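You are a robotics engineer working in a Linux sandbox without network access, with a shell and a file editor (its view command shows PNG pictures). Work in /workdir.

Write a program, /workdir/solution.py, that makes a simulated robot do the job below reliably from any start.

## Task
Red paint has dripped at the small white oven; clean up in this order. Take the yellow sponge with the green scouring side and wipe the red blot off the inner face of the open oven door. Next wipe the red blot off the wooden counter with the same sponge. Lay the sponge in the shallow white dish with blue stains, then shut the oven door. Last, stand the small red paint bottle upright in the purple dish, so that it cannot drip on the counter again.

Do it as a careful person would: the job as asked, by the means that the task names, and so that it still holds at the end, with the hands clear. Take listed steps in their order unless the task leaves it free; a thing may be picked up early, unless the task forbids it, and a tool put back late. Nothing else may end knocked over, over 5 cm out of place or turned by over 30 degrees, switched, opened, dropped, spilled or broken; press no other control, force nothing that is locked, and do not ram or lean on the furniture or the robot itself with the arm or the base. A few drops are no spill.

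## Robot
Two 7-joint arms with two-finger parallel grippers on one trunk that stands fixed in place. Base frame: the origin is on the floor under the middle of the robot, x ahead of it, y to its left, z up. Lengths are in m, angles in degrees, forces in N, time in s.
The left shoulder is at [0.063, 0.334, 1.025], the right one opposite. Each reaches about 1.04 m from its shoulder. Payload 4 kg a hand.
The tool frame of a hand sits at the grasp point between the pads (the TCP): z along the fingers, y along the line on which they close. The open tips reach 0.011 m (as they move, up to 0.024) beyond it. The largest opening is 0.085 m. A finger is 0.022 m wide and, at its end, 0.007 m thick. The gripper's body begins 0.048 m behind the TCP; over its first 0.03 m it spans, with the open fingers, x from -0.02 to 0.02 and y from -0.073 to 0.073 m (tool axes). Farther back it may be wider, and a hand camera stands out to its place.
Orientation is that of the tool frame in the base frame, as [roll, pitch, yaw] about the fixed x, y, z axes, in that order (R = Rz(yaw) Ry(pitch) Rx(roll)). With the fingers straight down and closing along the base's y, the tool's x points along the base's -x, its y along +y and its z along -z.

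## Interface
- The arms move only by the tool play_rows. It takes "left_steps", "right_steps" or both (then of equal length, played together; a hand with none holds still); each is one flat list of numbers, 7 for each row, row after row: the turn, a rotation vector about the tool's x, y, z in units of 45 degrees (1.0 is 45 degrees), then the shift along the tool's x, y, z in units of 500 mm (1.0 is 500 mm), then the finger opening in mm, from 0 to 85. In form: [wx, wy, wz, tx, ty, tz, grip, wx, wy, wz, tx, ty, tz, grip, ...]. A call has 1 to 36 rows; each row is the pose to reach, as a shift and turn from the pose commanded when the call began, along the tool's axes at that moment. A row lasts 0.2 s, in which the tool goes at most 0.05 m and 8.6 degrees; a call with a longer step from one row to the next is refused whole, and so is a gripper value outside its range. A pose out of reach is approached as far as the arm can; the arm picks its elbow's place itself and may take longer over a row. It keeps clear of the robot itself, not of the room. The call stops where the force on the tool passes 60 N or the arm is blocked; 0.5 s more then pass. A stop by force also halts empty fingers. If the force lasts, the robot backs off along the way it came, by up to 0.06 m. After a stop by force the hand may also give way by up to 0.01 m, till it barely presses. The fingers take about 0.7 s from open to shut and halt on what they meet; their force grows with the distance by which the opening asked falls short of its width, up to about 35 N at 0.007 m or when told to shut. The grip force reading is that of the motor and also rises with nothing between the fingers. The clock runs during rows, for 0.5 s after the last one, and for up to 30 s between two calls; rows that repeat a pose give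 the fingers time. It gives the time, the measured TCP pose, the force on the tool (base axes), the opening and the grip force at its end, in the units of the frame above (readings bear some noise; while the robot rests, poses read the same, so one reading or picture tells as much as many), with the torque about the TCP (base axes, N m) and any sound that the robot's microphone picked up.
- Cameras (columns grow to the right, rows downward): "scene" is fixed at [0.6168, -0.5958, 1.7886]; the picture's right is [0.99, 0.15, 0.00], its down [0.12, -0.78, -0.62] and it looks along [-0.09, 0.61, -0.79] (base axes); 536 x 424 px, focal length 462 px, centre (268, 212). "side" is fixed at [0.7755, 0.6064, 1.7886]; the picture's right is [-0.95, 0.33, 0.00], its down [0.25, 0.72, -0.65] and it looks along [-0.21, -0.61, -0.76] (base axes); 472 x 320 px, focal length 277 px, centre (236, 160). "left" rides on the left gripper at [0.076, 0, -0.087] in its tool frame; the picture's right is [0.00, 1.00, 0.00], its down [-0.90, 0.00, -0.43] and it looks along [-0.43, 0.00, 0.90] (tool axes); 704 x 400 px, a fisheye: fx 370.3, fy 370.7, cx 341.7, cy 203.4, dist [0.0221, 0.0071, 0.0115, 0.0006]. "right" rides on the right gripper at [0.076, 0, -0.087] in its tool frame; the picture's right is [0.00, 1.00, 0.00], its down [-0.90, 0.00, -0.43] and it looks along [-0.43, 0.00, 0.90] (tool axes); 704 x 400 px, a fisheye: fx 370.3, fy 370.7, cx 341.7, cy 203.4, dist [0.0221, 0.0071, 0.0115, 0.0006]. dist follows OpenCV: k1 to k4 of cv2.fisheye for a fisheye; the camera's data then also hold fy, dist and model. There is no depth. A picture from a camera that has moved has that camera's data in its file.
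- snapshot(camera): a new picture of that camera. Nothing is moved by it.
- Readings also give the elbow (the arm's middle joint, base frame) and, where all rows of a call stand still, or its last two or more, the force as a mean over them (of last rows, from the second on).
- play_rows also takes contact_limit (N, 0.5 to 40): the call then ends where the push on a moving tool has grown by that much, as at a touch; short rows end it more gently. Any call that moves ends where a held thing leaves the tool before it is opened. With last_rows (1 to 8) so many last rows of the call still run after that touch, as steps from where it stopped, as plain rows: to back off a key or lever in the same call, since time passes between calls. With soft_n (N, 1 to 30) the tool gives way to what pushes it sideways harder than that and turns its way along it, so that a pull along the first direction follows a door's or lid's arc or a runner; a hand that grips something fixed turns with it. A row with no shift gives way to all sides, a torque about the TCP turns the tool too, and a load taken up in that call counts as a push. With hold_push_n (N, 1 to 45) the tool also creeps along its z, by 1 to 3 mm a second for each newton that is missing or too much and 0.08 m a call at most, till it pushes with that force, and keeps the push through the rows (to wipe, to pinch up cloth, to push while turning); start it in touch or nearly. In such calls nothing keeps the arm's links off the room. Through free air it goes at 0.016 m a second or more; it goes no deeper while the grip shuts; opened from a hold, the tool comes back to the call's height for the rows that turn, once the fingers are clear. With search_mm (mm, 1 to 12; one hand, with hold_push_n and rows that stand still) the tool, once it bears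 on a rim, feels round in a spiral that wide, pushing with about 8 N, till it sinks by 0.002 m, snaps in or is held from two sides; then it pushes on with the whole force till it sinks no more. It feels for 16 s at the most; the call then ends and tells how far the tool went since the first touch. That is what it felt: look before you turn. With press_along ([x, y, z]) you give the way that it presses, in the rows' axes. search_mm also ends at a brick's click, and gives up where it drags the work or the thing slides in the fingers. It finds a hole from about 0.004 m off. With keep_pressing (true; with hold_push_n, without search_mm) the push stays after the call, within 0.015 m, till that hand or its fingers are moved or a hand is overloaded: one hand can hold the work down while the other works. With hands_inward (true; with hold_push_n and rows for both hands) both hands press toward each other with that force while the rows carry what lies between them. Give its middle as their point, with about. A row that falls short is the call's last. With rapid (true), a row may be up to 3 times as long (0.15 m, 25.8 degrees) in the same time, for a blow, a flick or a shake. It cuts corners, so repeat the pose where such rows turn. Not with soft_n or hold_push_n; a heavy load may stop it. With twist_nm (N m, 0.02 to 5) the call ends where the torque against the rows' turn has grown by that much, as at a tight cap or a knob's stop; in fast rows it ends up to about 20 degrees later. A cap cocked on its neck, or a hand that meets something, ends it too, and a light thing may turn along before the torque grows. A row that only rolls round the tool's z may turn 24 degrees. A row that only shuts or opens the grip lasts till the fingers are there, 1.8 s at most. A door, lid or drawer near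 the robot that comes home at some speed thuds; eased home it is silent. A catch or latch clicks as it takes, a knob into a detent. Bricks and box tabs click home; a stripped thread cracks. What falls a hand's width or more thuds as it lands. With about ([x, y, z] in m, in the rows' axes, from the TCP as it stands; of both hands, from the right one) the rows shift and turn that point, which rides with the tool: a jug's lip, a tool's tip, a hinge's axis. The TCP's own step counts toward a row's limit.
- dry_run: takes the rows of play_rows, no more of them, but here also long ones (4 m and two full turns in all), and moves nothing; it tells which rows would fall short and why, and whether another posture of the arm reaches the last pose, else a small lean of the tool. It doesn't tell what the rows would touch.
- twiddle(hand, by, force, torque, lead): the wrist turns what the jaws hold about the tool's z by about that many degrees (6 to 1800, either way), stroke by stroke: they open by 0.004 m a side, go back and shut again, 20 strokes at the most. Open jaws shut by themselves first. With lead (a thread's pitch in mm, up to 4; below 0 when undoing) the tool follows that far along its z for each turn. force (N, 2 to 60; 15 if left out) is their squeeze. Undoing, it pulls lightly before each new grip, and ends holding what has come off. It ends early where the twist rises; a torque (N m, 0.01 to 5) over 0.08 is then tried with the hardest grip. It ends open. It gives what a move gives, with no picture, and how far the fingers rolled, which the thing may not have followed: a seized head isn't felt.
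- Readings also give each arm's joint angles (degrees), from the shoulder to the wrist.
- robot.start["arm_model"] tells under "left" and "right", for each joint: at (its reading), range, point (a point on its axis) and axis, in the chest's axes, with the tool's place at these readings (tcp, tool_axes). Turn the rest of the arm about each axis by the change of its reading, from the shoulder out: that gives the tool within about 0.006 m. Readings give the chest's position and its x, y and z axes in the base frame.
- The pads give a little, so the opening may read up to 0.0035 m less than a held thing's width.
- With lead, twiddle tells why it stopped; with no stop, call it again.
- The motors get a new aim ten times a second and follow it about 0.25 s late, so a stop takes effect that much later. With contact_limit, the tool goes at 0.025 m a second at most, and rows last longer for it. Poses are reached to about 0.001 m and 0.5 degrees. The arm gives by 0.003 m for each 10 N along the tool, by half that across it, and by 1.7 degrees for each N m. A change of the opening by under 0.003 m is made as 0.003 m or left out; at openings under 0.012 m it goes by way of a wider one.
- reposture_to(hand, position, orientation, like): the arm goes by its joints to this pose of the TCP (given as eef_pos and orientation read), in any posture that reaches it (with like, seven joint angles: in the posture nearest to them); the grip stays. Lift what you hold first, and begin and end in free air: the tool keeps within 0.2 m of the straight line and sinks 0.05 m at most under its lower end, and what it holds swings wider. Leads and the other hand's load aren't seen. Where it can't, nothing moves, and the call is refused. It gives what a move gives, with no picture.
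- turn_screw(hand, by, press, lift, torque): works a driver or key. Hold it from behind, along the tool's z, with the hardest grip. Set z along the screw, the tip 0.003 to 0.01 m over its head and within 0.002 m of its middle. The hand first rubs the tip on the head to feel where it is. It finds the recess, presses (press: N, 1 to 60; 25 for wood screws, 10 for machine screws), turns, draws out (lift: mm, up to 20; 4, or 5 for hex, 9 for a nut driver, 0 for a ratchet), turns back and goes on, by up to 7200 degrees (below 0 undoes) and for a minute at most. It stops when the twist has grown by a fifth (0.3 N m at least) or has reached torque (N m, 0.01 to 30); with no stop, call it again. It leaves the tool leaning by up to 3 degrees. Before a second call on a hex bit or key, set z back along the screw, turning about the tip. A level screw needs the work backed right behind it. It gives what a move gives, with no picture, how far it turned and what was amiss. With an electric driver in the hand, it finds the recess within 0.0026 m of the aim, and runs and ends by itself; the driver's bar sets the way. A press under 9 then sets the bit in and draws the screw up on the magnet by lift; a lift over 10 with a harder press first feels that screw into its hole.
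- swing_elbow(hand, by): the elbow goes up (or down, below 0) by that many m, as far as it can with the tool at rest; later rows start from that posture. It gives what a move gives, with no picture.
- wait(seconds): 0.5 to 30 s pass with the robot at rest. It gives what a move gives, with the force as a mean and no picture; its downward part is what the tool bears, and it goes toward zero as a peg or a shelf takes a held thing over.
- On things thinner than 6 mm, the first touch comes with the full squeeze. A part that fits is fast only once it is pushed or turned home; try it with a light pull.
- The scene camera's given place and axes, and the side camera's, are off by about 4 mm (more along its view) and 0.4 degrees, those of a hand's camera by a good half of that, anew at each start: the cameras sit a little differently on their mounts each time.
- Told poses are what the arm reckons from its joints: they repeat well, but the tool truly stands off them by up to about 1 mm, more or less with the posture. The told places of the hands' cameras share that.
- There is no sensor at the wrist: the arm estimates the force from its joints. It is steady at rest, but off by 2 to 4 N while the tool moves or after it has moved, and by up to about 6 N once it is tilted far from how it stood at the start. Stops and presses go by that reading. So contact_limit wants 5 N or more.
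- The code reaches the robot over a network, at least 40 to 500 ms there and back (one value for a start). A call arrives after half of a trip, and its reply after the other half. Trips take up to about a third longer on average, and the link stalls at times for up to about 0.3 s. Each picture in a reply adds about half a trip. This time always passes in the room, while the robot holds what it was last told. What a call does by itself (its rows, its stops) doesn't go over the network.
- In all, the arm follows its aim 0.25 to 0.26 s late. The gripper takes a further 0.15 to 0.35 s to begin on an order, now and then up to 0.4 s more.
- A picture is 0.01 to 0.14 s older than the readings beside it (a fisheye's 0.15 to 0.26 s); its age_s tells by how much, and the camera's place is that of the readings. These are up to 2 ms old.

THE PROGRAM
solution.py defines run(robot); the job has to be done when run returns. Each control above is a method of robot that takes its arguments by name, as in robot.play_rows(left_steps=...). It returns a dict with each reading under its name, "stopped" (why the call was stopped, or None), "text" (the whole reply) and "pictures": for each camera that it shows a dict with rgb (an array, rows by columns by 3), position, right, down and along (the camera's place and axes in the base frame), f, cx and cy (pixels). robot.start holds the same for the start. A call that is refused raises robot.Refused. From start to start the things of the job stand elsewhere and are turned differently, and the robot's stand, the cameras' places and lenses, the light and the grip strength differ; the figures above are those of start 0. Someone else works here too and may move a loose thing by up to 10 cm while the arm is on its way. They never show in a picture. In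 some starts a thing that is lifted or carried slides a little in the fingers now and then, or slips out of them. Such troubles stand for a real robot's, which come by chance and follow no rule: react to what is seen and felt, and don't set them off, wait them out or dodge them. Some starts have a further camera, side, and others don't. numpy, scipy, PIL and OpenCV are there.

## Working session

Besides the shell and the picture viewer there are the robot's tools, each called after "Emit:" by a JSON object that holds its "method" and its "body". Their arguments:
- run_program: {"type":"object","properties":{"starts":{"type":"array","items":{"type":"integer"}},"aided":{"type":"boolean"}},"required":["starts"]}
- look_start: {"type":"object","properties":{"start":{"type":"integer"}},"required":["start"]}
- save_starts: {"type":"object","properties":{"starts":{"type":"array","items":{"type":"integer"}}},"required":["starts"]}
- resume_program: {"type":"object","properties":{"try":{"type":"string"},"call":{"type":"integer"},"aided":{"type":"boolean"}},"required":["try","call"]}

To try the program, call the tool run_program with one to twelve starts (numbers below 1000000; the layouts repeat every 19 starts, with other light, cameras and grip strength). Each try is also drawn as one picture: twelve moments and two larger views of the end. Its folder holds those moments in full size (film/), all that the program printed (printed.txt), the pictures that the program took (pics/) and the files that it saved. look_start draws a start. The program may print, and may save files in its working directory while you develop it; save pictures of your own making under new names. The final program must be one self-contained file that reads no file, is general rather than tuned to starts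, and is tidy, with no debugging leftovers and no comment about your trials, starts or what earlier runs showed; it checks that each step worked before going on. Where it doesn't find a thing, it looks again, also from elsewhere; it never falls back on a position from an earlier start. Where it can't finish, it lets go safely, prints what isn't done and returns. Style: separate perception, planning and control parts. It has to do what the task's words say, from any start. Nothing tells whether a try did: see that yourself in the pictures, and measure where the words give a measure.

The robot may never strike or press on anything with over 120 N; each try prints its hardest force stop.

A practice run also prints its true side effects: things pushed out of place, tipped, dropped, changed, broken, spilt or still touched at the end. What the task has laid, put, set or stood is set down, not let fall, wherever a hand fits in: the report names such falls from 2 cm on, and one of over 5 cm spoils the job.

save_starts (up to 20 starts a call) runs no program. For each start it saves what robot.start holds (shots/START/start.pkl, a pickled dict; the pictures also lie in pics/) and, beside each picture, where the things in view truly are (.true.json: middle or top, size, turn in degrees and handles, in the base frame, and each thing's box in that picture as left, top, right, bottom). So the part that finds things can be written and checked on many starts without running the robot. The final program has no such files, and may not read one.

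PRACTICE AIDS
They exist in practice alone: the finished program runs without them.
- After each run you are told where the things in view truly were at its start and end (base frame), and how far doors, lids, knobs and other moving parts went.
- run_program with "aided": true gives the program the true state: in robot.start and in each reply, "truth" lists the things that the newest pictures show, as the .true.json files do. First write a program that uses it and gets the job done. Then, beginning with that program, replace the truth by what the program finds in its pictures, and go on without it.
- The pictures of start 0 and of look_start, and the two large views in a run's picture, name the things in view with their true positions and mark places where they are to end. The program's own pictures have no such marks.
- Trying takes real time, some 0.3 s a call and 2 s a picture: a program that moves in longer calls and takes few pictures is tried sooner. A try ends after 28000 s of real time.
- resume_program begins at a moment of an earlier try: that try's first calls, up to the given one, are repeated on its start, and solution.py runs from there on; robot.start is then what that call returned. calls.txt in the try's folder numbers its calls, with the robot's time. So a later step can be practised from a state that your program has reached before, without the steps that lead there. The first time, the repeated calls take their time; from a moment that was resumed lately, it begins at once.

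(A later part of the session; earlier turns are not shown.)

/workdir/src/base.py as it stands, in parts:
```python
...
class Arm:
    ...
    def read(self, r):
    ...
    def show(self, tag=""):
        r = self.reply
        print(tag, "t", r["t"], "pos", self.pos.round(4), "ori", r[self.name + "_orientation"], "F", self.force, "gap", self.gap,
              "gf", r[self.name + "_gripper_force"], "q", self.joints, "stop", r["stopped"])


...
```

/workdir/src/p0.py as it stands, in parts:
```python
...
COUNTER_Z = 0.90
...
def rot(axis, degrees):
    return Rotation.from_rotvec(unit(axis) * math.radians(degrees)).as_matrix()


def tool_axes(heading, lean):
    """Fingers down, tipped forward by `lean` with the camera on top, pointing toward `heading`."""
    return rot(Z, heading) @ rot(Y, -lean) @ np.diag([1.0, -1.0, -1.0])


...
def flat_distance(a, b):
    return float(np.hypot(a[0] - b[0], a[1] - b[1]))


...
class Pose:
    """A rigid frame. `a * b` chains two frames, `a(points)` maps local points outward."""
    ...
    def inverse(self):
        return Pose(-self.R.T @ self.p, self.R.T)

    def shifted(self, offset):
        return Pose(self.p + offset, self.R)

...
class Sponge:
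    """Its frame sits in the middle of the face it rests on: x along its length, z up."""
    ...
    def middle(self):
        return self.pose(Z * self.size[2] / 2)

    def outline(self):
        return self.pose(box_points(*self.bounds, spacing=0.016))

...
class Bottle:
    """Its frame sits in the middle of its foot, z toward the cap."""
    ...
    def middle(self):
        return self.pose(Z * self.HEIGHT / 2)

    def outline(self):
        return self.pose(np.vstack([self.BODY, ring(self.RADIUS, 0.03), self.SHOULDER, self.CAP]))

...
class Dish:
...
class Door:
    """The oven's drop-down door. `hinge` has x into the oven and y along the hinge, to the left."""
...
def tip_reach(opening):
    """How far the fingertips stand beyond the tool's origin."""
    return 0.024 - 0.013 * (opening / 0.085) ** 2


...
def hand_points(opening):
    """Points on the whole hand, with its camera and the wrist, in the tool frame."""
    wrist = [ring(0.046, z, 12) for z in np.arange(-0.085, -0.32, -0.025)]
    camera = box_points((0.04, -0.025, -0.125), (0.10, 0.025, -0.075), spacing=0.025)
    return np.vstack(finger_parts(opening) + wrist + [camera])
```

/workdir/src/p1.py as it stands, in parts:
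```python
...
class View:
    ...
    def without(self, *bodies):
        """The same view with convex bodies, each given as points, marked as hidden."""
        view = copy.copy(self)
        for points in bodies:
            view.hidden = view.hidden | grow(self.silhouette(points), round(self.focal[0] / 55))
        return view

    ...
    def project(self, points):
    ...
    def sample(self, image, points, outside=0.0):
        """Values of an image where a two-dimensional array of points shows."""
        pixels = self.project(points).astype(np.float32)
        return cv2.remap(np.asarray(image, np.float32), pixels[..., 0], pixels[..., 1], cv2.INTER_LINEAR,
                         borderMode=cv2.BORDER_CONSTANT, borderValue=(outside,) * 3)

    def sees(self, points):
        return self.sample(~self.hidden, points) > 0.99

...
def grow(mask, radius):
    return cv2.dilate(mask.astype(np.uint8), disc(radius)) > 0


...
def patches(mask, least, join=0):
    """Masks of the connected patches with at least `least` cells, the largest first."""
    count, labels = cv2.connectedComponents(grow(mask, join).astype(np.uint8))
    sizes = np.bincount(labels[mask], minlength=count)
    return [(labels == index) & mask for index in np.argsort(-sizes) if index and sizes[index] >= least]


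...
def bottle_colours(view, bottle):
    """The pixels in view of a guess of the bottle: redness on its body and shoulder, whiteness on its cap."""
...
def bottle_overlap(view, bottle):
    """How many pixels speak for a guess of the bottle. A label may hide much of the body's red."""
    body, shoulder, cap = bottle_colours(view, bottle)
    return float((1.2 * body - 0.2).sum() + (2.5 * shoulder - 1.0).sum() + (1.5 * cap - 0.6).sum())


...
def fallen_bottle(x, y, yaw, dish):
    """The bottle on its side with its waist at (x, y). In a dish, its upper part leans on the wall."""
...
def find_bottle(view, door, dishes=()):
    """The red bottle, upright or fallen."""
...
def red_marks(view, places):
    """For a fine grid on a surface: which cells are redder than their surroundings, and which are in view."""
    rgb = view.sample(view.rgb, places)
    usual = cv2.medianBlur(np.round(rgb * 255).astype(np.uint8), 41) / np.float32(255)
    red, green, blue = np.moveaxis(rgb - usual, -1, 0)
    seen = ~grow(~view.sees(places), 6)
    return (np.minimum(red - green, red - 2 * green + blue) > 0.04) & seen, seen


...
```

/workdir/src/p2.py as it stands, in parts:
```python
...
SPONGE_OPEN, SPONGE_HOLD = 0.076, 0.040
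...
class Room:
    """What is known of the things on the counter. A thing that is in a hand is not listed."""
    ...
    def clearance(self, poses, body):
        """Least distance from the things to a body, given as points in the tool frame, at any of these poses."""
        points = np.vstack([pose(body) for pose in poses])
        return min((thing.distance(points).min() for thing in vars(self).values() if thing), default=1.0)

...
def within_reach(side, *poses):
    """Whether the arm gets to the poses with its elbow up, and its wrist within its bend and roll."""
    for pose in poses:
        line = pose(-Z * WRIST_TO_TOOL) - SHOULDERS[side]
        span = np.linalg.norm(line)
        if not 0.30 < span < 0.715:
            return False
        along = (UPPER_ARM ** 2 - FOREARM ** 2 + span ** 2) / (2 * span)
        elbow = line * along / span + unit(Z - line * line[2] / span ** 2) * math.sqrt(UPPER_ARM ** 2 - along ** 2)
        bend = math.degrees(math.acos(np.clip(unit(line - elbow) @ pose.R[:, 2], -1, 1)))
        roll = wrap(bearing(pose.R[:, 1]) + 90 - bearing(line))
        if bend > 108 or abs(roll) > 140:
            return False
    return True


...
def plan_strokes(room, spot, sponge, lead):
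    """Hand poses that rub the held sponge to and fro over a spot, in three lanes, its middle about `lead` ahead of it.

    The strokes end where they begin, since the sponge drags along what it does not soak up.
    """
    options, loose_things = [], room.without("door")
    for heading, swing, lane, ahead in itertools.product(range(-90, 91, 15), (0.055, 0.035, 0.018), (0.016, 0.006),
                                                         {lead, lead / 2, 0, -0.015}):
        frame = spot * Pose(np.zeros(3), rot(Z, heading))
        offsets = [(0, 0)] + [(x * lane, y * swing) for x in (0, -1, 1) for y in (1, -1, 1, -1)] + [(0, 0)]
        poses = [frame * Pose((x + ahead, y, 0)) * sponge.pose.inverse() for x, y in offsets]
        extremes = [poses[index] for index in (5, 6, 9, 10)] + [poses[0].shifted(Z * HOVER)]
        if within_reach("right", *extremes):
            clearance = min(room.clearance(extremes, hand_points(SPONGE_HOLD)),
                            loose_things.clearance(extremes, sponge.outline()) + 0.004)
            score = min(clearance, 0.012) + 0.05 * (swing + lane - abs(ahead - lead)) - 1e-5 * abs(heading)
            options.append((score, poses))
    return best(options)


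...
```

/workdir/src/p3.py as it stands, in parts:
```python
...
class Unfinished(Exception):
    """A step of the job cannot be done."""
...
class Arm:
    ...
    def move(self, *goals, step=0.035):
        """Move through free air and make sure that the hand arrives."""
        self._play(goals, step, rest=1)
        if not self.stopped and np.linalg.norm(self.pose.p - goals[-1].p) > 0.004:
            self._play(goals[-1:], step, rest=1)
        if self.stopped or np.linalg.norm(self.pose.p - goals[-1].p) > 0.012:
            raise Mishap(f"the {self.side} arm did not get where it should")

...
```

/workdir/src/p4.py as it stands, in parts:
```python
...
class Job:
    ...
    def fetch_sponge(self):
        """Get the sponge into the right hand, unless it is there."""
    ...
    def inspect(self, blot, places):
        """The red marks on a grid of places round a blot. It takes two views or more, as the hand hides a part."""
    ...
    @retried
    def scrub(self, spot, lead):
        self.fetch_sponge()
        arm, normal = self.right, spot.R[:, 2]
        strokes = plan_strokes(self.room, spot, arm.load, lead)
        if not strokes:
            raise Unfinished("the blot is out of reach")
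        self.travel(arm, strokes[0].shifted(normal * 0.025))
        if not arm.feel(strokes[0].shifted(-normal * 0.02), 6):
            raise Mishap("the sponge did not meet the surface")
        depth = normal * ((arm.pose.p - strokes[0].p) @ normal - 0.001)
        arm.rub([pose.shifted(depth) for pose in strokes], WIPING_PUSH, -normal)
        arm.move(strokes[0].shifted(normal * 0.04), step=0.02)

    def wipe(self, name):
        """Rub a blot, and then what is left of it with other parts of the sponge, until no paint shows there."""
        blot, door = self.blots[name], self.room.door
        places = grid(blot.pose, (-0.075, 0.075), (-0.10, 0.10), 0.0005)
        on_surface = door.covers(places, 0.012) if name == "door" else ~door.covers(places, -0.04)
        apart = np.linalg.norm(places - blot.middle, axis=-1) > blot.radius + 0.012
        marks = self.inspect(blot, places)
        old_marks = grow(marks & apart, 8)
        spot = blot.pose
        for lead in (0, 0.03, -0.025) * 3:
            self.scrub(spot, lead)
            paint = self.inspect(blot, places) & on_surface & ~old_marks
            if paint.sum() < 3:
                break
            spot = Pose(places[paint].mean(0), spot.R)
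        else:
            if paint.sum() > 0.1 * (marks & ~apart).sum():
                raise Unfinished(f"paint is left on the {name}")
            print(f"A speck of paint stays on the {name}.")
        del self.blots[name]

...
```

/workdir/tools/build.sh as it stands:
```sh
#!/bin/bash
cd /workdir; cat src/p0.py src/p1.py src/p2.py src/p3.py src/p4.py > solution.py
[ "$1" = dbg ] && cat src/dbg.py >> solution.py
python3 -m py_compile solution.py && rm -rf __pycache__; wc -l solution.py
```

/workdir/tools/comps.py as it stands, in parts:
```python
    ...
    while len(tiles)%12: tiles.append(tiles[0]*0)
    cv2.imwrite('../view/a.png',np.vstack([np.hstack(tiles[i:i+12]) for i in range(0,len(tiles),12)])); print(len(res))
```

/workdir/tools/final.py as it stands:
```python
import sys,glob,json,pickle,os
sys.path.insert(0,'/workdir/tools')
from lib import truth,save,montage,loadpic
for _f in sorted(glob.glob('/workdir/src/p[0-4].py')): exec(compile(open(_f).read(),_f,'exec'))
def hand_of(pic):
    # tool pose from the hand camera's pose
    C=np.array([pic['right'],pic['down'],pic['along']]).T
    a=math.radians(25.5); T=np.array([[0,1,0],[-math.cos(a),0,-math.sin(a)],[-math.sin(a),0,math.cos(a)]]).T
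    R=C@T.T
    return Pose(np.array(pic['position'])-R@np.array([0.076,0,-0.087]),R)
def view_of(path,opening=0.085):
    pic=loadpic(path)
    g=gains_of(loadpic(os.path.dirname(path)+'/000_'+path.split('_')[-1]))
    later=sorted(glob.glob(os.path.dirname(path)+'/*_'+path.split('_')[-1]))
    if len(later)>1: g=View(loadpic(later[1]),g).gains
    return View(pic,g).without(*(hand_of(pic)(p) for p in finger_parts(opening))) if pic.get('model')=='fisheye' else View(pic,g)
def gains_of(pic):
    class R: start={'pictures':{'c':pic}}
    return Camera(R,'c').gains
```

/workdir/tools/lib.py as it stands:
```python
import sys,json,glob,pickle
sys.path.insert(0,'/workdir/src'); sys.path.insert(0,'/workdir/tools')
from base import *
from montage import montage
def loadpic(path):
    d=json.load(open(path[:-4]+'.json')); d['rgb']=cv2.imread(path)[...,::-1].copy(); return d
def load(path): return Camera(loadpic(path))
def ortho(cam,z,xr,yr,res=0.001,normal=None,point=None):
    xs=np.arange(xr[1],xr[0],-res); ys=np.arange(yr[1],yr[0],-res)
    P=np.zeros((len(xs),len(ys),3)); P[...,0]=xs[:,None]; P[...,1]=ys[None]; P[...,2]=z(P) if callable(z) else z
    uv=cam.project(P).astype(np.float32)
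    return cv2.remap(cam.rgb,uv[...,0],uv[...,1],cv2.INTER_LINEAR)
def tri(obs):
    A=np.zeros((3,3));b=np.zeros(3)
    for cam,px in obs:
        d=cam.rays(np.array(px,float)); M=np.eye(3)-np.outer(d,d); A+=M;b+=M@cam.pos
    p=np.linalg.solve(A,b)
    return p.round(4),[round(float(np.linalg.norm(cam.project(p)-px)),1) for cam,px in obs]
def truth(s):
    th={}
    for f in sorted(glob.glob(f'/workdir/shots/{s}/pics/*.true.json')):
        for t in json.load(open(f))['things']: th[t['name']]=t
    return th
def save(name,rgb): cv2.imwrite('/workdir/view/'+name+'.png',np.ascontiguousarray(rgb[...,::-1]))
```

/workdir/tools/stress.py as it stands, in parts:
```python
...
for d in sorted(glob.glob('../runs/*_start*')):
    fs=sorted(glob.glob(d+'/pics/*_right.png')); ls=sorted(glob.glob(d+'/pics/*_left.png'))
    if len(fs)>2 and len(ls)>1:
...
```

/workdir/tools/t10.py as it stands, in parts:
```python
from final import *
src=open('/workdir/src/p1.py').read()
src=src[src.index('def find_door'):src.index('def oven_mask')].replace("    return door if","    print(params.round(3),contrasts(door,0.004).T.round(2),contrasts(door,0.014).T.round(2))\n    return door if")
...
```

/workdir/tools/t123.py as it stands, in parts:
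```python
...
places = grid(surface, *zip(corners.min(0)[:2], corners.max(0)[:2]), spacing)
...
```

View /workdir/view/a.png

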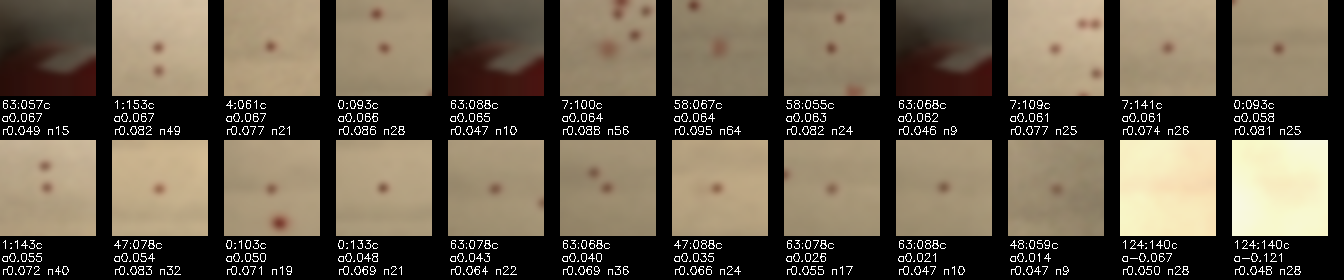

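```bash
cd /workdir; python3 - <<'E'
def sub(p,a,b):
    s=open(p).read(); assert s.count(a)==1,(p,a,s.count(a)); open(p,'w').write(s.replace(a,b))
sub('src/p1.py','''    """For a fine grid on a surface: which cells are redder than their surroundings, and which are in view."""
    rgb = view.sample(view.rgb, places)
    usual = cv2.medianBlur(np.round(rgb * 255).astype(np.uint8), 41) / np.float32(255)
    red, green, blue = np.moveaxis(rgb - usual, -1, 0)
    seen = ~grow(~view.sees(places), 6)
    return (np.minimum(red - green, red - 2 * green + blue) > 0.04) & seen, seen
''','''    """For a fine grid on a surface: which cells are red and stand out from their surroundings, and which show."""
    def redness(colours):
        red, green, blue = np.moveaxis(colours, -1, 0)
        return np.minimum(red - green, red - 2 * green + blue)

    rgb = view.sample(view.rgb, places)
    usual = cv2.medianBlur(np.round(rgb * 255).astype(np.uint8), 41) / np.float32(255)
    seen = ~grow(~view.sees(places), 6)
    return (redness(rgb) > 0.015) & (redness(rgb - usual) > 0.04) & seen, seen
''')
sub('src/p2.py','''    The strokes end where they begin, since the sponge drags along what it does not soak up.
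''','''    The strokes end where they begin, since the sponge drags along what it does not soak up.
    None if there is no room for them.
''')
sub('src/p2.py','''            score = min(clearance, 0.012) + 0.05 * (swing + lane - abs(ahead - lead)) - 1e-5 * abs(heading)
            options.append((score, poses))
''','''            score = min(clearance, 0.012) + 0.05 * (swing + lane - abs(ahead - lead)) - 1e-5 * abs(heading)
            if clearance > 0.002:
                options.append((score, poses))
''')
sub('src/p4.py','''    def scrub(self, spot, lead):
        self.fetch_sponge()
''','''    def scrub(self, spot, lead):
        """One round of strokes over a spot; tells whether there was room for it."""
        self.fetch_sponge()
''')
sub('src/p4.py','''            raise Unfinished("the blot is out of reach")
''','''            return False
''')
sub('src/p4.py','''        arm.move(strokes[0].shifted(normal * 0.04), step=0.02)
''','''        arm.move(strokes[0].shifted(normal * 0.04), step=0.02)
        return True
''')
sub('src/p4.py','''        spot = blot.pose
        for lead in (0, 0.03, -0.025) * 3:
            self.scrub(spot, lead)
            paint = self.inspect(blot, places) & on_surface & ~old_marks
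            if paint.sum() < 3:
                break
            spot = Pose(places[paint].mean(0), spot.R)
        else:
            if paint.sum() > 0.1 * (marks & ~apart).sum():
''','''        spot, paint = blot.pose, marks & ~apart
        for lead in (0, 0.03, -0.025) * 3:
            if self.scrub(spot, lead):
                paint = self.inspect(blot, places) & on_surface & ~old_marks
                remains = patches(paint, least=3, join=30)
                if not remains:
                    break
                spot = Pose(places[remains[0]].mean(0), spot.R)
        else:
            if paint.sum() >= 0.1 * (marks & ~apart).sum():
''')
E
awk 'length>120{print FILENAME": "FNR": "$0}' src/p*.py
cd tools; cat > tstroke.py <<'E'
from final import *
import time
for L in range(19):
    T={}
    for f in sorted(glob.glob(f'/workdir/shots/{L}/pics/*.true.json')):
        for t in json.load(open(f))['things']:
            c=np.array(t['centre'])
            if c[1]<0.6: T[t['name']]=c
    h=T['clay oven door']+(0.12,0,0); at=lambda n: np.r_[T[n][:2],COUNTER_Z]
    room=Room(door=Door(Pose((h[0],h[1],0.922))),white=Dish(at('mixing dish'),0.02),purple=Dish(at('bead sorting dish'),0.036),bottle=Bottle(Pose(at('separated paint bottle'))))
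    res=[]
    for lean in (20,30):
        axes=tool_axes(0,lean); hand=Pose(Z*0.018-axes[:,2]*tip_reach(SPONGE_HOLD),axes); load=Sponge(hand.inverse())
        spot=Pose((h[0]-0.177,h[1]+0.34,0.9)); t0=time.time()
        st=plan_strokes(room,spot,load,0)
        res.append(None if not st else 'hand %.3f sponge %.3f swing %.3f'%(room.clearance(st,hand_points(SPONGE_HOLD)),room.without('door').clearance(st,load.outline()),np.linalg.norm(st[1].p-st[0].p)))
    print(L,res,'%.1fs'%(time.time()-t0),'bottle %.3f'%flat_distance(spot.p,room.bottle.middle))
E
python3 tstroke.py
```

```text
0 ['hand 0.051 sponge 0.035 swing 0.055', 'hand 0.046 sponge 0.035 swing 0.055'] 0.2s bottle 0.193
1 ['hand 0.014 sponge 0.014 swing 0.055', 'hand 0.023 sponge 0.014 swing 0.055'] 0.2s bottle 0.149
2 ['hand 0.021 sponge 0.014 swing 0.055', 'hand 0.022 sponge 0.014 swing 0.055'] 0.2s bottle 0.289
3 ['hand 0.046 sponge 0.012 swing 0.055', 'hand 0.046 sponge 0.012 swing 0.055'] 0.2s bottle 0.420
4 ['hand 0.019 sponge 0.019 swing 0.035', 'hand 0.014 sponge 0.017 swing 0.055'] 0.2s bottle 0.142
5 ['hand 0.050 sponge 0.016 swing 0.055', 'hand 0.046 sponge 0.016 swing 0.055'] 0.2s bottle 0.303
6 ['hand 0.043 sponge 0.016 swing 0.055', 'hand 0.034 sponge 0.016 swing 0.055'] 0.2s bottle 0.106
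7 ['hand 0.051 sponge 0.035 swing 0.055', 'hand 0.046 sponge 0.035 swing 0.055'] 0.2s bottle 0.274
8 ['hand 0.034 sponge 0.009 swing 0.055', 'hand 0.034 sponge 0.009 swing 0.055'] 0.2s bottle 0.266
9 ['hand 0.031 sponge 0.011 swing 0.055', 'hand 0.032 sponge 0.011 swing 0.055'] 0.2s bottle 0.207
10 ['hand 0.039 sponge 0.033 swing 0.055', 'hand 0.040 sponge 0.033 swing 0.055'] 0.2s bottle 0.379
11 ['hand 0.037 sponge 0.020 swing 0.055', 'hand 0.039 sponge 0.020 swing 0.055'] 0.2s bottle 0.230
12 ['hand 0.022 sponge 0.009 swing 0.055', 'hand 0.022 sponge 0.009 swing 0.055'] 0.2s bottle 0.093
13 ['hand 0.019 sponge 0.012 swing 0.055', 'hand 0.024 sponge 0.012 swing 0.055'] 0.2s bottle 0.126
14 ['hand 0.051 sponge 0.035 swing 0.055', 'hand 0.046 sponge 0.035 swing 0.055'] 0.2s bottle 0.243
15 ['hand 0.051 sponge 0.025 swing 0.055', 'hand 0.046 sponge 0.025 swing 0.055'] 0.2s bottle 0.203
16 ['hand 0.051 sponge 0.021 swing 0.055', 'hand 0.046 sponge 0.021 swing 0.055'] 0.2s bottle 0.285
17 ['hand 0.030 sponge 0.019 swing 0.055', 'hand 0.032 sponge 0.019 swing 0.055'] 0.2s bottle 0.407
18 ['hand 0.047 sponge 0.013 swing 0.055', 'hand 0.046 sponge 0.013 swing 0.055'] 0.2s bottle 0.279
```

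```bash
cd /workdir/tools; cat > tstroke2.py <<'E'
from final import *
h=np.array([0.787,-0.311,0.922]); spot=Pose((h[0]-0.177,h[1]+0.34,0.9))
axes=tool_axes(0,20); hand=Pose(Z*0.018-axes[:,2]*tip_reach(SPONGE_HOLD),axes); load=Sponge(hand.inverse())
for r in (0.05,0.06,0.07,0.08,0.09):
    row=''
    for a in range(0,181,20):
        room=Room(door=Door(Pose(h)),white=Dish(np.array([0.77,-0.05,0.9]),0.02),purple=Dish(np.array([0.72,0.22,0.9]),0.036),bottle=Bottle(Pose(spot.p+rot(Z,a)@X*r)))
        row+=' '+''.join('x' if plan_strokes(room,spot,load,l) else '.' for l in (0,0.03,-0.025))
    print(r,row)
E
python3 tstroke2.py; cd ..; grep -h MOVED runs/0{11,12,15,16,17,27,29}_*/log.txt | grep -v sponge | head; tools/build.sh dbg
```

```text
0.05  xxx xxx xxx xxx xxx xxx .xx .x. .x. .x.
0.06  xxx xxx xxx xxx xxx xxx xxx .x. .x. .x.
0.07  xxx xxx xxx xxx xxx xxx xxx xxx xxx xxx
0.08  xxx xxx xxx xxx xxx xxx xxx xxx xxx xxx
0.09  xxx xxx xxx xxx xxx xxx xxx xxx xxx xxx
#3 t17.6 MOVED lump of clay [0.579, 0.528, 0.914] {'centre': [0.672, 0.527, 0.916], 'corners': [[0.694, 0.544, 0.926], [0.651, 0.543, 0.908], [0.659, 0.507, 0.915], [0.695, 0.515, 0.912]], 'top_z': 0.933}
#4 t17.6 MOVED lump of clay [0.672, 0.527, 0.916] {'centre': [0.579, 0.528, 0.914], 'corners': [[0.578, 0.554, 0.908], [0.559, 0.541, 0.914], [0.574, 0.505, 0.911], [0.607, 0.521, 0.916]], 'top_z': 0.934}
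#4 t17.6 MOVED lump of clay [0.579, 0.528, 0.914] {'centre': [0.672, 0.527, 0.916], 'corners': [[0.694, 0.544, 0.926], [0.651, 0.543, 0.908], [0.659, 0.507, 0.915], [0.695, 0.515, 0.912]], 'top_z': 0.933}
#4 t17.6 MOVED clay star [0.924, -0.324, 1.169] {'centre': [0.925, -0.373, 1.169], 'size': [0.03, 0.029, 0.004], 'yaw': 0.0, 'tilt': 0, 'foot_top_z': [1.167, 1.171]}
#7 t23.9 MOVED lump of clay [0.672, 0.527, 0.916] {'centre': [0.579, 0.528, 0.914], 'corners': [[0.578, 0.554, 0.908], [0.559, 0.541, 0.914], [0.574, 0.505, 0.911], [0.607, 0.521, 0.916]], 'top_z': 0.934}
#7 t23.9 MOVED lump of clay [0.579, 0.528, 0.914] {'centre': [0.672, 0.527, 0.916], 'corners': [[0.694, 0.544, 0.926], [0.651, 0.543, 0.908], [0.659, 0.507, 0.915], [0.695, 0.515, 0.912]], 'top_z': 0.933}
#9 t26.3 MOVED lump of clay [0.672, 0.527, 0.916] {'centre': [0.579, 0.528, 0.914], 'corners': [[0.578, 0.554, 0.908], [0.559, 0.541, 0.914], [0.574, 0.505, 0.911], [0.607, 0.521, 0.916]], 'top_z': 0.934}
#9 t26.3 MOVED lump of clay [0.579, 0.528, 0.914] {'centre': [0.672, 0.527, 0.916], 'corners': [[0.694, 0.544, 0.926], [0.651, 0.543, 0.908], [0.659, 0.507, 0.915], [0.695, 0.515, 0.912]], 'top_z': 0.933}
#14 t34.2 MOVED lump of clay [0.672, 0.527, 0.916] {'centre': [0.579, 0.528, 0.914], 'corners': [[0.578, 0.554, 0.908], [0.559, 0.541, 0.914], [0.574, 0.505, 0.911], [0.607, 0.521, 0.916]], 'top_z': 0.934}
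#14 t34.2 MOVED lump of clay [0.579, 0.528, 0.914] {'centre': [0.672, 0.527, 0.916], 'corners': [[0.694, 0.544, 0.926], [0.651, 0.543, 0.908], [0.659, 0.507, 0.915], [0.695, 0.515, 0.912]], 'top_z': 0.933}
1584 solution.py
```

Emit:
{"method": "run_program", "body": {"starts": [123,124,126,127], "aided": true}}

```text
start 123: the program ran to its end; ended at 224 s after 95 calls; force stops 0; side effects: none; picture: runs/030_start123/film.png
truly, at the start (base frame, m): sponge middle [0.556, -0.114, 0.916]; mixing dish middle [0.746, -0.051, 0.91], turned 87.0 degrees; clay oven door middle [0.667, -0.311, 0.938], turned to 82.7 degrees (shut 0.0, open 88.0); separated paint bottle middle [0.54, 0.224, 0.949], turned 118.0 degrees; bead sorting dish middle [0.692, 0.192, 0.918], turned 158.0 degrees
truly, at the end (base frame, m): sponge middle [0.745, -0.053, 0.923]; mixing dish middle [0.744, -0.051, 0.91], turned 88.0 degrees; clay oven door middle [0.787, -0.311, 1.043], turned to -0.0 degrees (shut 0.0, open 88.0); separated paint bottle middle [0.69, 0.194, 0.953], turned 119.0 degrees; bead sorting dish middle [0.692, 0.192, 0.918], turned 157.0 degrees; sealed bead barrel middle [0.61, 0.41, 0.95], turned 0.0 degrees; lump of clay middle [0.579, 0.528, 0.914]; bead tumbler start key middle [0.85, 0.27, 1.012], slid to -0.0 (shut 0.0, open 0.003); lump of clay middle [0.672, 0.527, 0.916]; clay star middle [0.924, -0.324, 1.169], turned 40.0 degrees; bead tumbler front roller middle [0.846, 0.38, 0.94], turned to 0.0 degrees (shut 0.0, open 360.0); clay star middle [0.925, -0.373, 1.169], turned 0.0 degrees; clay oven temperature dial middle [0.773, -0.532, 1.092], turned to -0.0 degrees (shut 0.0, open 270.0); bead tumbler middle [0.88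, 0.343, 0.955], turned -90.0 degrees; baking tile middle [0.95, -0.35, 1.163], turned 0.0 degrees
truly, parts that move: clay oven door turns from 0 (shut) to 88 (open) degrees: 82.7 at the start, -0 to 82.7 on the way, -0 at the end; bead tumbler start key slides from 0 (shut) to 3 (open) mm: -0 at the start, -0 to -0 on the way, -0 at the end; bead tumbler front roller turns from 0 (shut) to 360 (open) degrees: 0 at the start, 0 to 0 on the way, 0 at the end; clay oven temperature dial turns from 0 (shut) to 270 (open) degrees: -0 at the start, -0 to -0 on the way, -0 at the end; clay oven timer dial turns from 0 (shut) to 270 (open) degrees: -0 at the start, -0 to -0 on the way, -0 at the end; clay scale tare button slides from 0 (shut) to 2 (open) mm: -0 at the start, -0 to -0 on the way, -0 at the end; gift bows drawer slides from 0 (shut) to 350 (open) mm: 0 at the start, 0 to 0 on the way, 0 at the end; bead tumbler rear roller turns from 0 (shut) to 360 (open) degrees: 0 at the start, 0 to 0 on the way, 0 at the end
Done: look over the counter.
Done: wipe the oven door.
Done: wipe the counter.
Done: lay the sponge in the white dish.
Done: shut the oven door.
Done: stand the paint bottle in the purple dish.

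start 124: the program ran to its end; ended at 295 s after 138 calls; force stops 0; side effects: none; picture: runs/030_start124/film.png
truly, at the start (base frame, m): sponge middle [0.61, -0.132, 0.916]; mixing dish middle [0.77, -0.1, 0.91], turned 0.0 degrees; clay oven door middle [0.667, -0.361, 0.938], turned to 82.7 degrees (shut 0.0, open 88.0); separated paint bottle middle [0.75, 0.331, 0.949], turned -177.0 degrees; bead sorting dish middle [0.678, 0.161, 0.918], turned -36.0 degrees
truly, at the end (base frame, m): sponge middle [0.772, -0.099, 0.924]; mixing dish middle [0.77, -0.1, 0.91], turned 0.0 degrees; clay oven door middle [0.787, -0.361, 1.043], turned to -0.0 degrees (shut 0.0, open 88.0); separated paint bottle middle [0.638, 0.013, 0.949], turned -175.0 degrees; bead sorting dish middle [0.678, 0.161, 0.918], turned -36.0 degrees; sealed bead barrel middle [0.61, 0.36, 0.95], turned 0.0 degrees; lump of clay middle [0.579, 0.478, 0.914]; lump of clay middle [0.672, 0.477, 0.916]; bead tumbler start key middle [0.85, 0.22, 1.012], slid to -0.0 (shut 0.0, open 0.003); bead tumbler front roller middle [0.846, 0.33, 0.94], turned to 0.0 degrees (shut 0.0, open 360.0); clay star middle [0.924, -0.374, 1.169], turned 40.0 degrees; separated paint bottle middle [0.6, 0.67, 0.949], turned -90.0 degrees
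truly, parts that move: clay oven door turns from 0 (shut) to 88 (open) degrees: 82.7 at the start, -0 to 82.7 on the way, -0 at the end; bead tumbler start key slides from 0 (shut) to 3 (open) mm: -0 at the start, -0 to -0 on the way, -0 at the end; bead tumbler front roller turns from 0 (shut) to 360 (open) degrees: 0 at the start, 0 to 0 on the way, 0 at the end; clay oven temperature dial turns from 0 (shut) to 270 (open) degrees: 0 at the start, 0 to 0 on the way, 0 at the end; clay oven timer dial turns from 0 (shut) to 270 (open) degrees: -0 at the start, -0 to -0 on the way, -0 at the end; clay scale tare button slides from 0 (shut) to 2 (open) mm: -0 at the start, -0 to -0 on the way, -0 at the end; bead tumbler rear roller turns from 0 (shut) to 360 (open) degrees: 0 at the start, 0 to 0 on the way, 0 at the end; paint shaker start key slides from 0 (shut) to 3 (open) mm: -0 at the start, -0 to -0 on the way, -0 at the end
Done: look over the counter.
Done: wipe the oven door.
Done: wipe the counter.
Done: lay the sponge in the white dish.
Done: shut the oven door.
Starting over: what the hand held has slipped out.
Starting over: no touch on the floor of the purple dish.
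Starting over: no touch on the floor of the purple dish.
Starting over: no touch on the floor of the purple dish.
Starting over: no touch on the floor of the purple dish.
Starting over: no touch on the floor of the purple dish.
Starting over: no touch on the floor of the purple dish.
Starting over: no touch on the floor of the purple dish.
Stopped: no touch on the floor of the purple dish. Not done: stand the paint bottle in the purple dish.

start 126: the program ran to its end; ended at 216 s after 88 calls; force stops 0; side effects: none; picture: runs/030_start126/film.png
truly, at the start (base frame, m): sponge middle [0.587, -0.091, 0.916]; mixing dish middle [0.82, -0.05, 0.91], turned 0.0 degrees; clay oven door middle [0.717, -0.311, 0.938], turned to 82.7 degrees (shut 0.0, open 88.0); separated paint bottle middle [0.65, 0.121, 0.949], turned -146.0 degrees; bead sorting dish middle [0.743, 0.235, 0.918], turned -176.0 degrees
truly, at the end (base frame, m): sponge middle [0.816, -0.05, 0.924]; mixing dish middle [0.815, -0.05, 0.91], turned 0.0 degrees; clay oven door middle [0.837, -0.311, 1.043], turned to -0.0 degrees (shut 0.0, open 88.0); separated paint bottle middle [0.743, 0.234, 0.953], turned -146.0 degrees; bead sorting dish middle [0.743, 0.235, 0.918], turned -176.0 degrees; sealed bead barrel middle [0.66, 0.41, 0.95], turned 0.0 degrees; lump of clay middle [0.629, 0.528, 0.914]; lump of clay middle [0.722, 0.527, 0.916]; bead tumbler start key middle [0.9, 0.27, 1.012], slid to -0.0 (shut 0.0, open 0.003)
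truly, parts that move: clay oven door turns from 0 (shut) to 88 (open) degrees: 82.7 at the start, -0 to 82.7 on the way, -0 at the end; bead tumbler start key slides from 0 (shut) to 3 (open) mm: -0 at the start, -0 to -0 on the way, -0 at the end; clay oven temperature dial turns from 0 (shut) to 270 (open) degrees: -0 at the start, -0 to -0 on the way, -0 at the end; clay oven timer dial turns from 0 (shut) to 270 (open) degrees: -0 at the start, -0 to -0 on the way, -0 at the end; clay scale tare button slides from 0 (shut) to 2 (open) mm: -0 at the start, -0 to -0 on the way, -0 at the end; gift bows drawer slides from 0 (shut) to 350 (open) mm: 0 at the start, 0 to 0 on the way, 0 at the end; bead tumbler front roller turns from 0 (shut) to 360 (open) degrees: 0 at the start, 0 to 0 on the way, 0 at the end; bead tumbler rear roller turns from 0 (shut) to 360 (open) degrees: 0 at the start, 0 to 0 on the way, 0 at the end
Done: look over the counter.
Done: wipe the oven door.
Done: wipe the counter.
Done: lay the sponge in the white dish.
Done: shut the oven door.
Done: stand the paint bottle in the purple dish.

start 127: the program ran to its end; ended at 240 s after 97 calls; force stops 0; side effects: none; picture: runs/030_start127/film.png
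truly, at the start (base frame, m): sponge middle [0.602, -0.1, 0.916]; mixing dish middle [0.785, 0.114, 0.91], turned -89.0 degrees; clay oven door middle [0.717, -0.311, 0.938], turned to 82.7 degrees (shut 0.0, open 88.0); separated paint bottle middle [0.648, 0.154, 0.949], turned -110.0 degrees; bead sorting dish middle [0.773, 0.276, 0.918], turned -168.0 degrees
truly, at the end (base frame, m): sponge middle [0.785, 0.114, 0.923]; mixing dish middle [0.784, 0.113, 0.91], turned -88.0 degrees; clay oven door middle [0.837, -0.311, 1.043], turned to -0.0 degrees (shut 0.0, open 88.0); separated paint bottle middle [0.774, 0.28, 0.953], turned -111.0 degrees; bead sorting dish middle [0.773, 0.276, 0.918], turned -168.0 degrees; sealed bead barrel middle [0.66, 0.41, 0.95], turned 0.0 degrees; lump of clay middle [0.629, 0.528, 0.914]; lump of clay middle [0.722, 0.527, 0.916]; bead tumbler start key middle [0.9, 0.27, 1.012], slid to -0.0 (shut 0.0, open 0.003)
truly, parts that move: clay oven door turns from 0 (shut) to 88 (open) degrees: 82.7 at the start, -0 to 82.7 on the way, -0 at the end; bead tumbler start key slides from 0 (shut) to 3 (open) mm: -0 at the start, -0 to -0 on the way, -0 at the end; clay oven temperature dial turns from 0 (shut) to 270 (open) degrees: 0 at the start, 0 to 0 on the way, 0 at the end; clay oven timer dial turns from 0 (shut) to 270 (open) degrees: -0 at the start, -0 to -0 on the way, -0 at the end; clay scale tare button slides from 0 (shut) to 2 (open) mm: -0 at the start, -0 to -0 on the way, -0 at the end; gift bows drawer slides from 0 (shut) to 350 (open) mm: 0 at the start, 0 to 0 on the way, 0 at the end; bead tumbler front roller turns from 0 (shut) to 360 (open) degrees: 0 at the start, 0 to 0 on the way, 0 at the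 end; bead tumbler rear roller turns from 0 (shut) to 360 (open) degrees: 0 at the start, 0 to 0 on the way, 0 at the end
Done: look over the counter.
Done: wipe the oven door.
Done: wipe the counter.
Done: lay the sponge in the white dish.
Done: shut the oven door.
Done: stand the paint bottle in the purple dish.
```

```bash
cd /workdir; n=$(grep -n "find_door None" runs/030_start124/log.txt | tail -1 | cut -d: -f1); tail -n +$n runs/030_start124/log.txt | sed 's/ cpu.*//; s/ q \[[^]]*\]//' | cut -c1-230 | head -75
```

```text
#76 t185.8 find_door None
#77 t190.4    l play 9  [0.696, 0.33, 1.0902] F [-0.7, -1.1, -0.6] gap 0.0605 0.0
#78 t190.4 find_bottle Bottle([0.753, 0.33, 0.9] yaw 0 up [0.0, 0.0, 1.0])
#78 t190.4 plan_bottle_grasp Grasp(Pose([0.748, 0.332, 0.969] h-20 l30) slide 0.000 clear 0.020)
#79 t192.8    l play 6  [0.7132, 0.3446, 1.0335] F [-0.4, -0.5, -0.4] gap 0.0605 0.0
#80 t192.8 find_bottle Bottle([0.752, 0.33, 0.9] yaw 0 up [0.0, 0.0, 1.0])
#81 t194.6    l play 3  [0.7284, 0.3377, 1.0033] F [0.5, -0.5, 0.2] gap 0.0605 0.1
#82 t197.4    l play 11 {'contact_limit': 10} [0.7474, 0.3314, 0.9681] F [-0.5, -0.5, 0.2] gap 0.0605 0.1
#83 t199.5    l play 4  [0.7472, 0.3315, 0.9682] F [-0.5, 1.0, -0.3] gap 0.0337 27.8
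#84 t201.1    l play 4  [0.7473, 0.3316, 0.989] F [-0.1, -1.3, 0.4] gap 0.0337 27.2
#85 t201.1 HELD bottle true-believed(tool mm) [-2.0, -0.0, -1.0] {'centre': [0.75, 0.331, 0.97], 'tilt': 0}
#85 t201.1 refit_held SAME
#85 t201.1 plan_setting Pose([0.674, 0.163, 0.971] h-20 l30)
#86 t203.2    l play 12  [0.7215, 0.2734, 1.0212] F [-0.6, -0.6, 0.4] gap 0.0264 0.0 stopped in row 5 (left hand): the held thing left the tool; the commanded pose is now the measured one
#87 t205.7    l play 6  [0.6617, 0.274, 1.0905] F [0.0, -0.3, 0.5] gap 0.0605 0.0
#88 t205.7 MOVED separated paint bottle [0.75, 0.331, 0.97] {'centre': [0.732, 0.27, 0.918], 'tilt': 90}
#88 t205.7 find_bottle Bottle([0.765, 0.357, 0.918] yaw -111 up [-0.35, -0.94, 0.0])
#89 t207.9    l play 5  [0.6881, 0.3104, 1.0896] F [-0.8, 0.4, -0.2] gap 0.0605 0.1
#90 t207.9 find_bottle Bottle([0.762, 0.358, 0.918] yaw -108 up [-0.31, -0.95, 0.0])
#90 t207.9 plan_bottle_grasp Grasp(Pose([0.745, 0.306, 0.927] h72 l45) slide 0.000 clear 0.012)
#91 t211.7    l play 13  [0.7281, 0.2553, 0.9803] F [0.7, -0.2, -2.1] gap 0.0605 0.1
#92 t211.7 find_bottle Bottle([0.764, 0.359, 0.918] yaw -110 up [-0.34, -0.94, 0.0])
#93 t213.6    l play 3  [0.7355, 0.2806, 0.9554] F [1.0, -1.1, 0.0] gap 0.0605 0.0
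#94 t216.3    l play 10 {'contact_limit': 10} [0.7445, 0.3063, 0.9279] F [-0.9, 0.1, 0.3] gap 0.0605 0.0
#95 t218.4    l play 4  [0.7448, 0.3067, 0.9278] F [-0.5, 0.2, 0.0] gap 0.0328 27.3
#96 t219.9    l play 4  [0.7453, 0.3079, 0.9481] F [-0.1, -0.2, -1.0] gap 0.0328 27.3
#97 t219.9 HELD bottle true-believed(tool mm) [-33.0, 0.0, -32.0] {'centre': [0.732, 0.271, 0.937], 'tilt': 90}
#97 t219.9 refit_held SAME
#97 t219.9 plan_setting Pose([0.681, 0.171, 0.958] h80 l45)
#98 t224.5    l play 18  [0.6817, 0.1702, 1.0117] F [2.1, -0.3, -1.1] gap 0.0328 27.2
#99 t224.5 HELD bottle true-believed(tool mm) [-32.0, 1.0, -32.0] {'centre': [0.681, 0.16, 1.051], 'tilt': 2}
#99 t224.5 refit_held SAME
#99 t224.5 still_there True
#99 t224.5 plan_setting Pose([0.681, 0.171, 0.958] h80 l45)
#100 t226.6    l play 5  [0.6811, 0.171, 0.9808] F [0.2, -1.1, -0.5] gap 0.0328 26.9
#101 t229.5    l play 11 {'contact_limit': 5} [0.6804, 0.1713, 0.9383] F [0.4, 0.3, -1.2] gap 0.0328 27.2
#102 t231.0    l play 4  [0.6808, 0.1714, 0.9881] F [0.7, -1.0, -2.6] gap 0.0328 27.5
#102 t231.0 plan_setting Pose([0.681, 0.171, 0.958] h80 l45)
#103 t232.5    l play 4  [0.6804, 0.1709, 1.0124] F [1.4, -1.6, -1.2] gap 0.0328 27.3
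#104 t232.5 HELD bottle true-believed(tool mm) [-32.0, 2.0, -33.0] {'centre': [0.68, 0.161, 1.052], 'tilt': 2}
#104 t232.5 refit_held SAME
#104 t232.5 still_there True
#104 t232.5 plan_setting Pose([0.681, 0.171, 0.958] h80 l45)
#105 t234.5    l play 5  [0.6809, 0.1712, 0.9801] F [0.3, -2.2, -2.0] gap 0.0328 26.6
#106 t237.4    l play 11 {'contact_limit': 5} [0.6809, 0.1707, 0.9382] F [0.1, 0.2, -2.2] gap 0.0328 27.1
#107 t238.9    l play 4  [0.681, 0.1711, 0.9886] F [0.6, 0.0, -3.3] gap 0.0328 27.3
#107 t238.9 plan_setting Pose([0.681, 0.171, 0.958] h80 l45)
#108 t240.4    l play 4  [0.681, 0.1709, 1.0124] F [0.8, -0.3, -1.0] gap 0.0328 26.8
#109 t240.4 HELD bottle true-believed(tool mm) [-32.0, 1.0, -33.0] {'centre': [0.68, 0.161, 1.052], 'tilt': 2}
#109 t240.4 refit_held SAME
#109 t240.4 still_there True
#109 t240.4 plan_setting Pose([0.681, 0.171, 0.958] h80 l45)
#110 t242.4    l play 5  [0.6804, 0.1716, 0.9799] F [-0.1, -1.6, -0.4] gap 0.0328 27.2
#111 t245.3    l play 11 {'contact_limit': 5} [0.6817, 0.1708, 0.9382] F [1.6, 0.0, -1.7] gap 0.0328 27.4
#112 t246.8    l play 4  [0.6817, 0.1709, 0.9885] F [1.3, 0.2, -0.9] gap 0.0328 26.7
#112 t246.8 plan_setting Pose([0.681, 0.171, 0.958] h80 l45)
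#113 t248.3    l play 4  [0.6806, 0.1711, 1.0128] F [-0.1, -1.9, -1.5] gap 0.0328 26.9
#114 t248.3 HELD bottle true-believed(tool mm) [-32.0, 1.0, -32.0] {'centre': [0.679, 0.161, 1.052], 'tilt': 2}
#114 t248.3 refit_held SAME
#114 t248.3 still_there True
#114 t248.3 plan_setting Pose([0.681, 0.171, 0.958] h80 l45)
#115 t250.3    l play 5  [0.6808, 0.1709, 0.9795] F [1.6, -2.1, -2.6] gap 0.0328 27.1
#116 t253.2    l play 11 {'contact_limit': 5} [0.6813, 0.1715, 0.9387] F [0.9, -0.3, -2.4] gap 0.0328 27.1
#117 t254.7    l play 4  [0.6808, 0.1714, 0.9885] F [0.3, -1.0, -1.5] gap 0.0328 26.5
#117 t254.7 plan_setting Pose([0.681, 0.171, 0.958] h80 l45)
#118 t256.2    l play 4  [0.6812, 0.1714, 1.0126] F [0.4, 0.1, -1.3] gap 0.0328 26.7
#119 t256.2 HELD bottle true-believed(tool mm) [-32.0, 1.0, -32.0] {'centre': [0.68, 0.161, 1.052], 'tilt': 1}
#119 t256.2 refit_held SAME
#119 t256.2 still_there True
#119 t256.2 plan_setting Pose([0.681, 0.171, 0.958] h80 l45)
#120 t258.2    l play 5  [0.6805, 0.1704, 0.9803] F [0.8, 2.2, -1.3] gap 0.0328 27.3
#121 t261.1    l play 11 {'contact_limit': 5} [0.6808, 0.1717, 0.9385] F [1.9, -0.9, -1.6] gap 0.0323 26.9
#122 t262.6    l play 4  [0.681, 0.1717, 0.9884] F [0.8, -0.8, -1.4] gap 0.0323 26.7
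#122 t262.6 plan_setting Pose([0.681, 0.171, 0.958] h80 l45)
#123 t264.1    l play 4  [0.6802, 0.171, 1.0119] F [1.8, -2.1, -2.0] gap 0.0323 27.2
```

View /workdir/runs/030_start124/film.png

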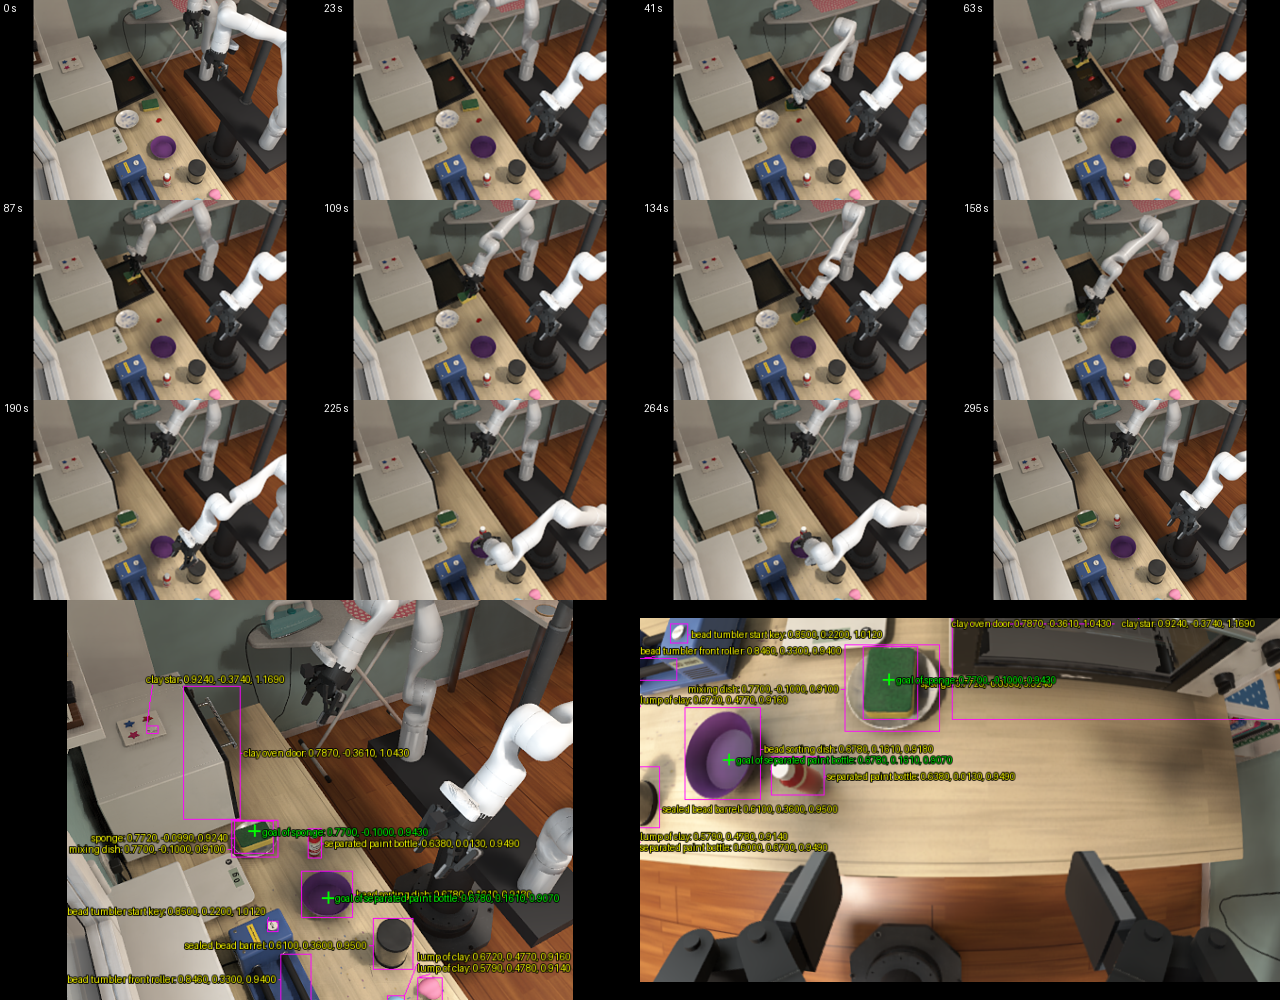

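```bash
cd /workdir; ls runs/030_start124/pics | grep left.png | tr '\n' ' '; cd tools; cat > tb.py <<'E'
from final import *
d='../runs/030_start124/pics/'
fs=sorted(glob.glob(d+'*_left.png'))
door=Door(Pose((0.787,-0.361,0.922)),0.0)
tiles=[]
for f in fs[-14:-8]:
    v=view_of(f,0.06); b=find_bottle(v,door)
    im=(v.rgb[...,::-1]*255).astype(np.uint8).copy()
    if b:
        for part,c in ((Bottle.BODY,(255,0,0)),(Bottle.SHOULDER,(0,255,0)),(Bottle.CAP,(0,255,255))):
            cv2.polylines(im,[cv2.convexHull(v.project(b.pose(part)).astype(np.int32))],True,c,1)
        print(f[-12:],b.middle.round(3),b.upright,round(bottle_overlap(v,b)),[ (x.size,round(float(x.mean()),2)) for x in bottle_colours(v,b) if x.size])
    t=fallen_bottle(0.732+0.011*0.34,0.27+0.011*0.94,-110,None)
    print('   true',round(bottle_overlap(v,t)),[ (x.size,round(float(x.mean()),2)) for x in bottle_colours(v,t) if x.size])
    cv2.putText(im,f[-12:],(3,14),0,0.5,(0,255,255),1); tiles.append(im)
cv2.imwrite('../view/a.png',np.vstack([np.hstack(tiles[i:i+2]) for i in range(0,6,2)]))
E
python3 tb.py
```

```text
000_left.png 005_left.png 059_left.png 062_left.png 076_left.png 080_left.png 102_left.png 104_left.png 110_left.png 113_left.png 115_left.png 118_left.png 123_left.png 126_left.png 131_left.png 137_left.png 142_left.png 148_left.png 154_left.png 159_left.png 102_left.png [0.753 0.33  0.949] True 2148 [(242, 0.4), (686, 0.95), (1576, 0.88)]
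   true -1610 [(3476, 0.02), (634, 0.0), (597, 0.0)]
104_left.png [0.752 0.33  0.949] True 3584 [(50, 0.42), (1028, 0.93), (2863, 0.91)]
   true -2567 [(5410, 0.04), (1146, 0.0), (1037, 0.01)]
110_left.png [0.751 0.33  0.949] True 7045 [(82, 1.0), (1687, 0.86), (5751, 0.98)]
   true -2666 [(4620, 0.09), (1369, 0.0), (1434, 0.0)]
113_left.png [0.748 0.311 0.918] False 1476 [(3391, 0.21), (574, 0.79), (844, 0.98)]
   true 1768 [(3418, 0.36), (584, 0.75), (793, 0.78)]
115_left.png [0.747 0.311 0.918] False 1505 [(3487, 0.22), (598, 0.79), (807, 0.98)]
   true 1482 [(3495, 0.37), (717, 0.51), (722, 0.8)]
118_left.png [0.747 0.312 0.918] False 3711 [(7577, 0.21), (1574, 0.72), (2322, 0.99)]
   true 4690 [(8799, 0.33), (1439, 0.87), (2316, 0.77)]
```

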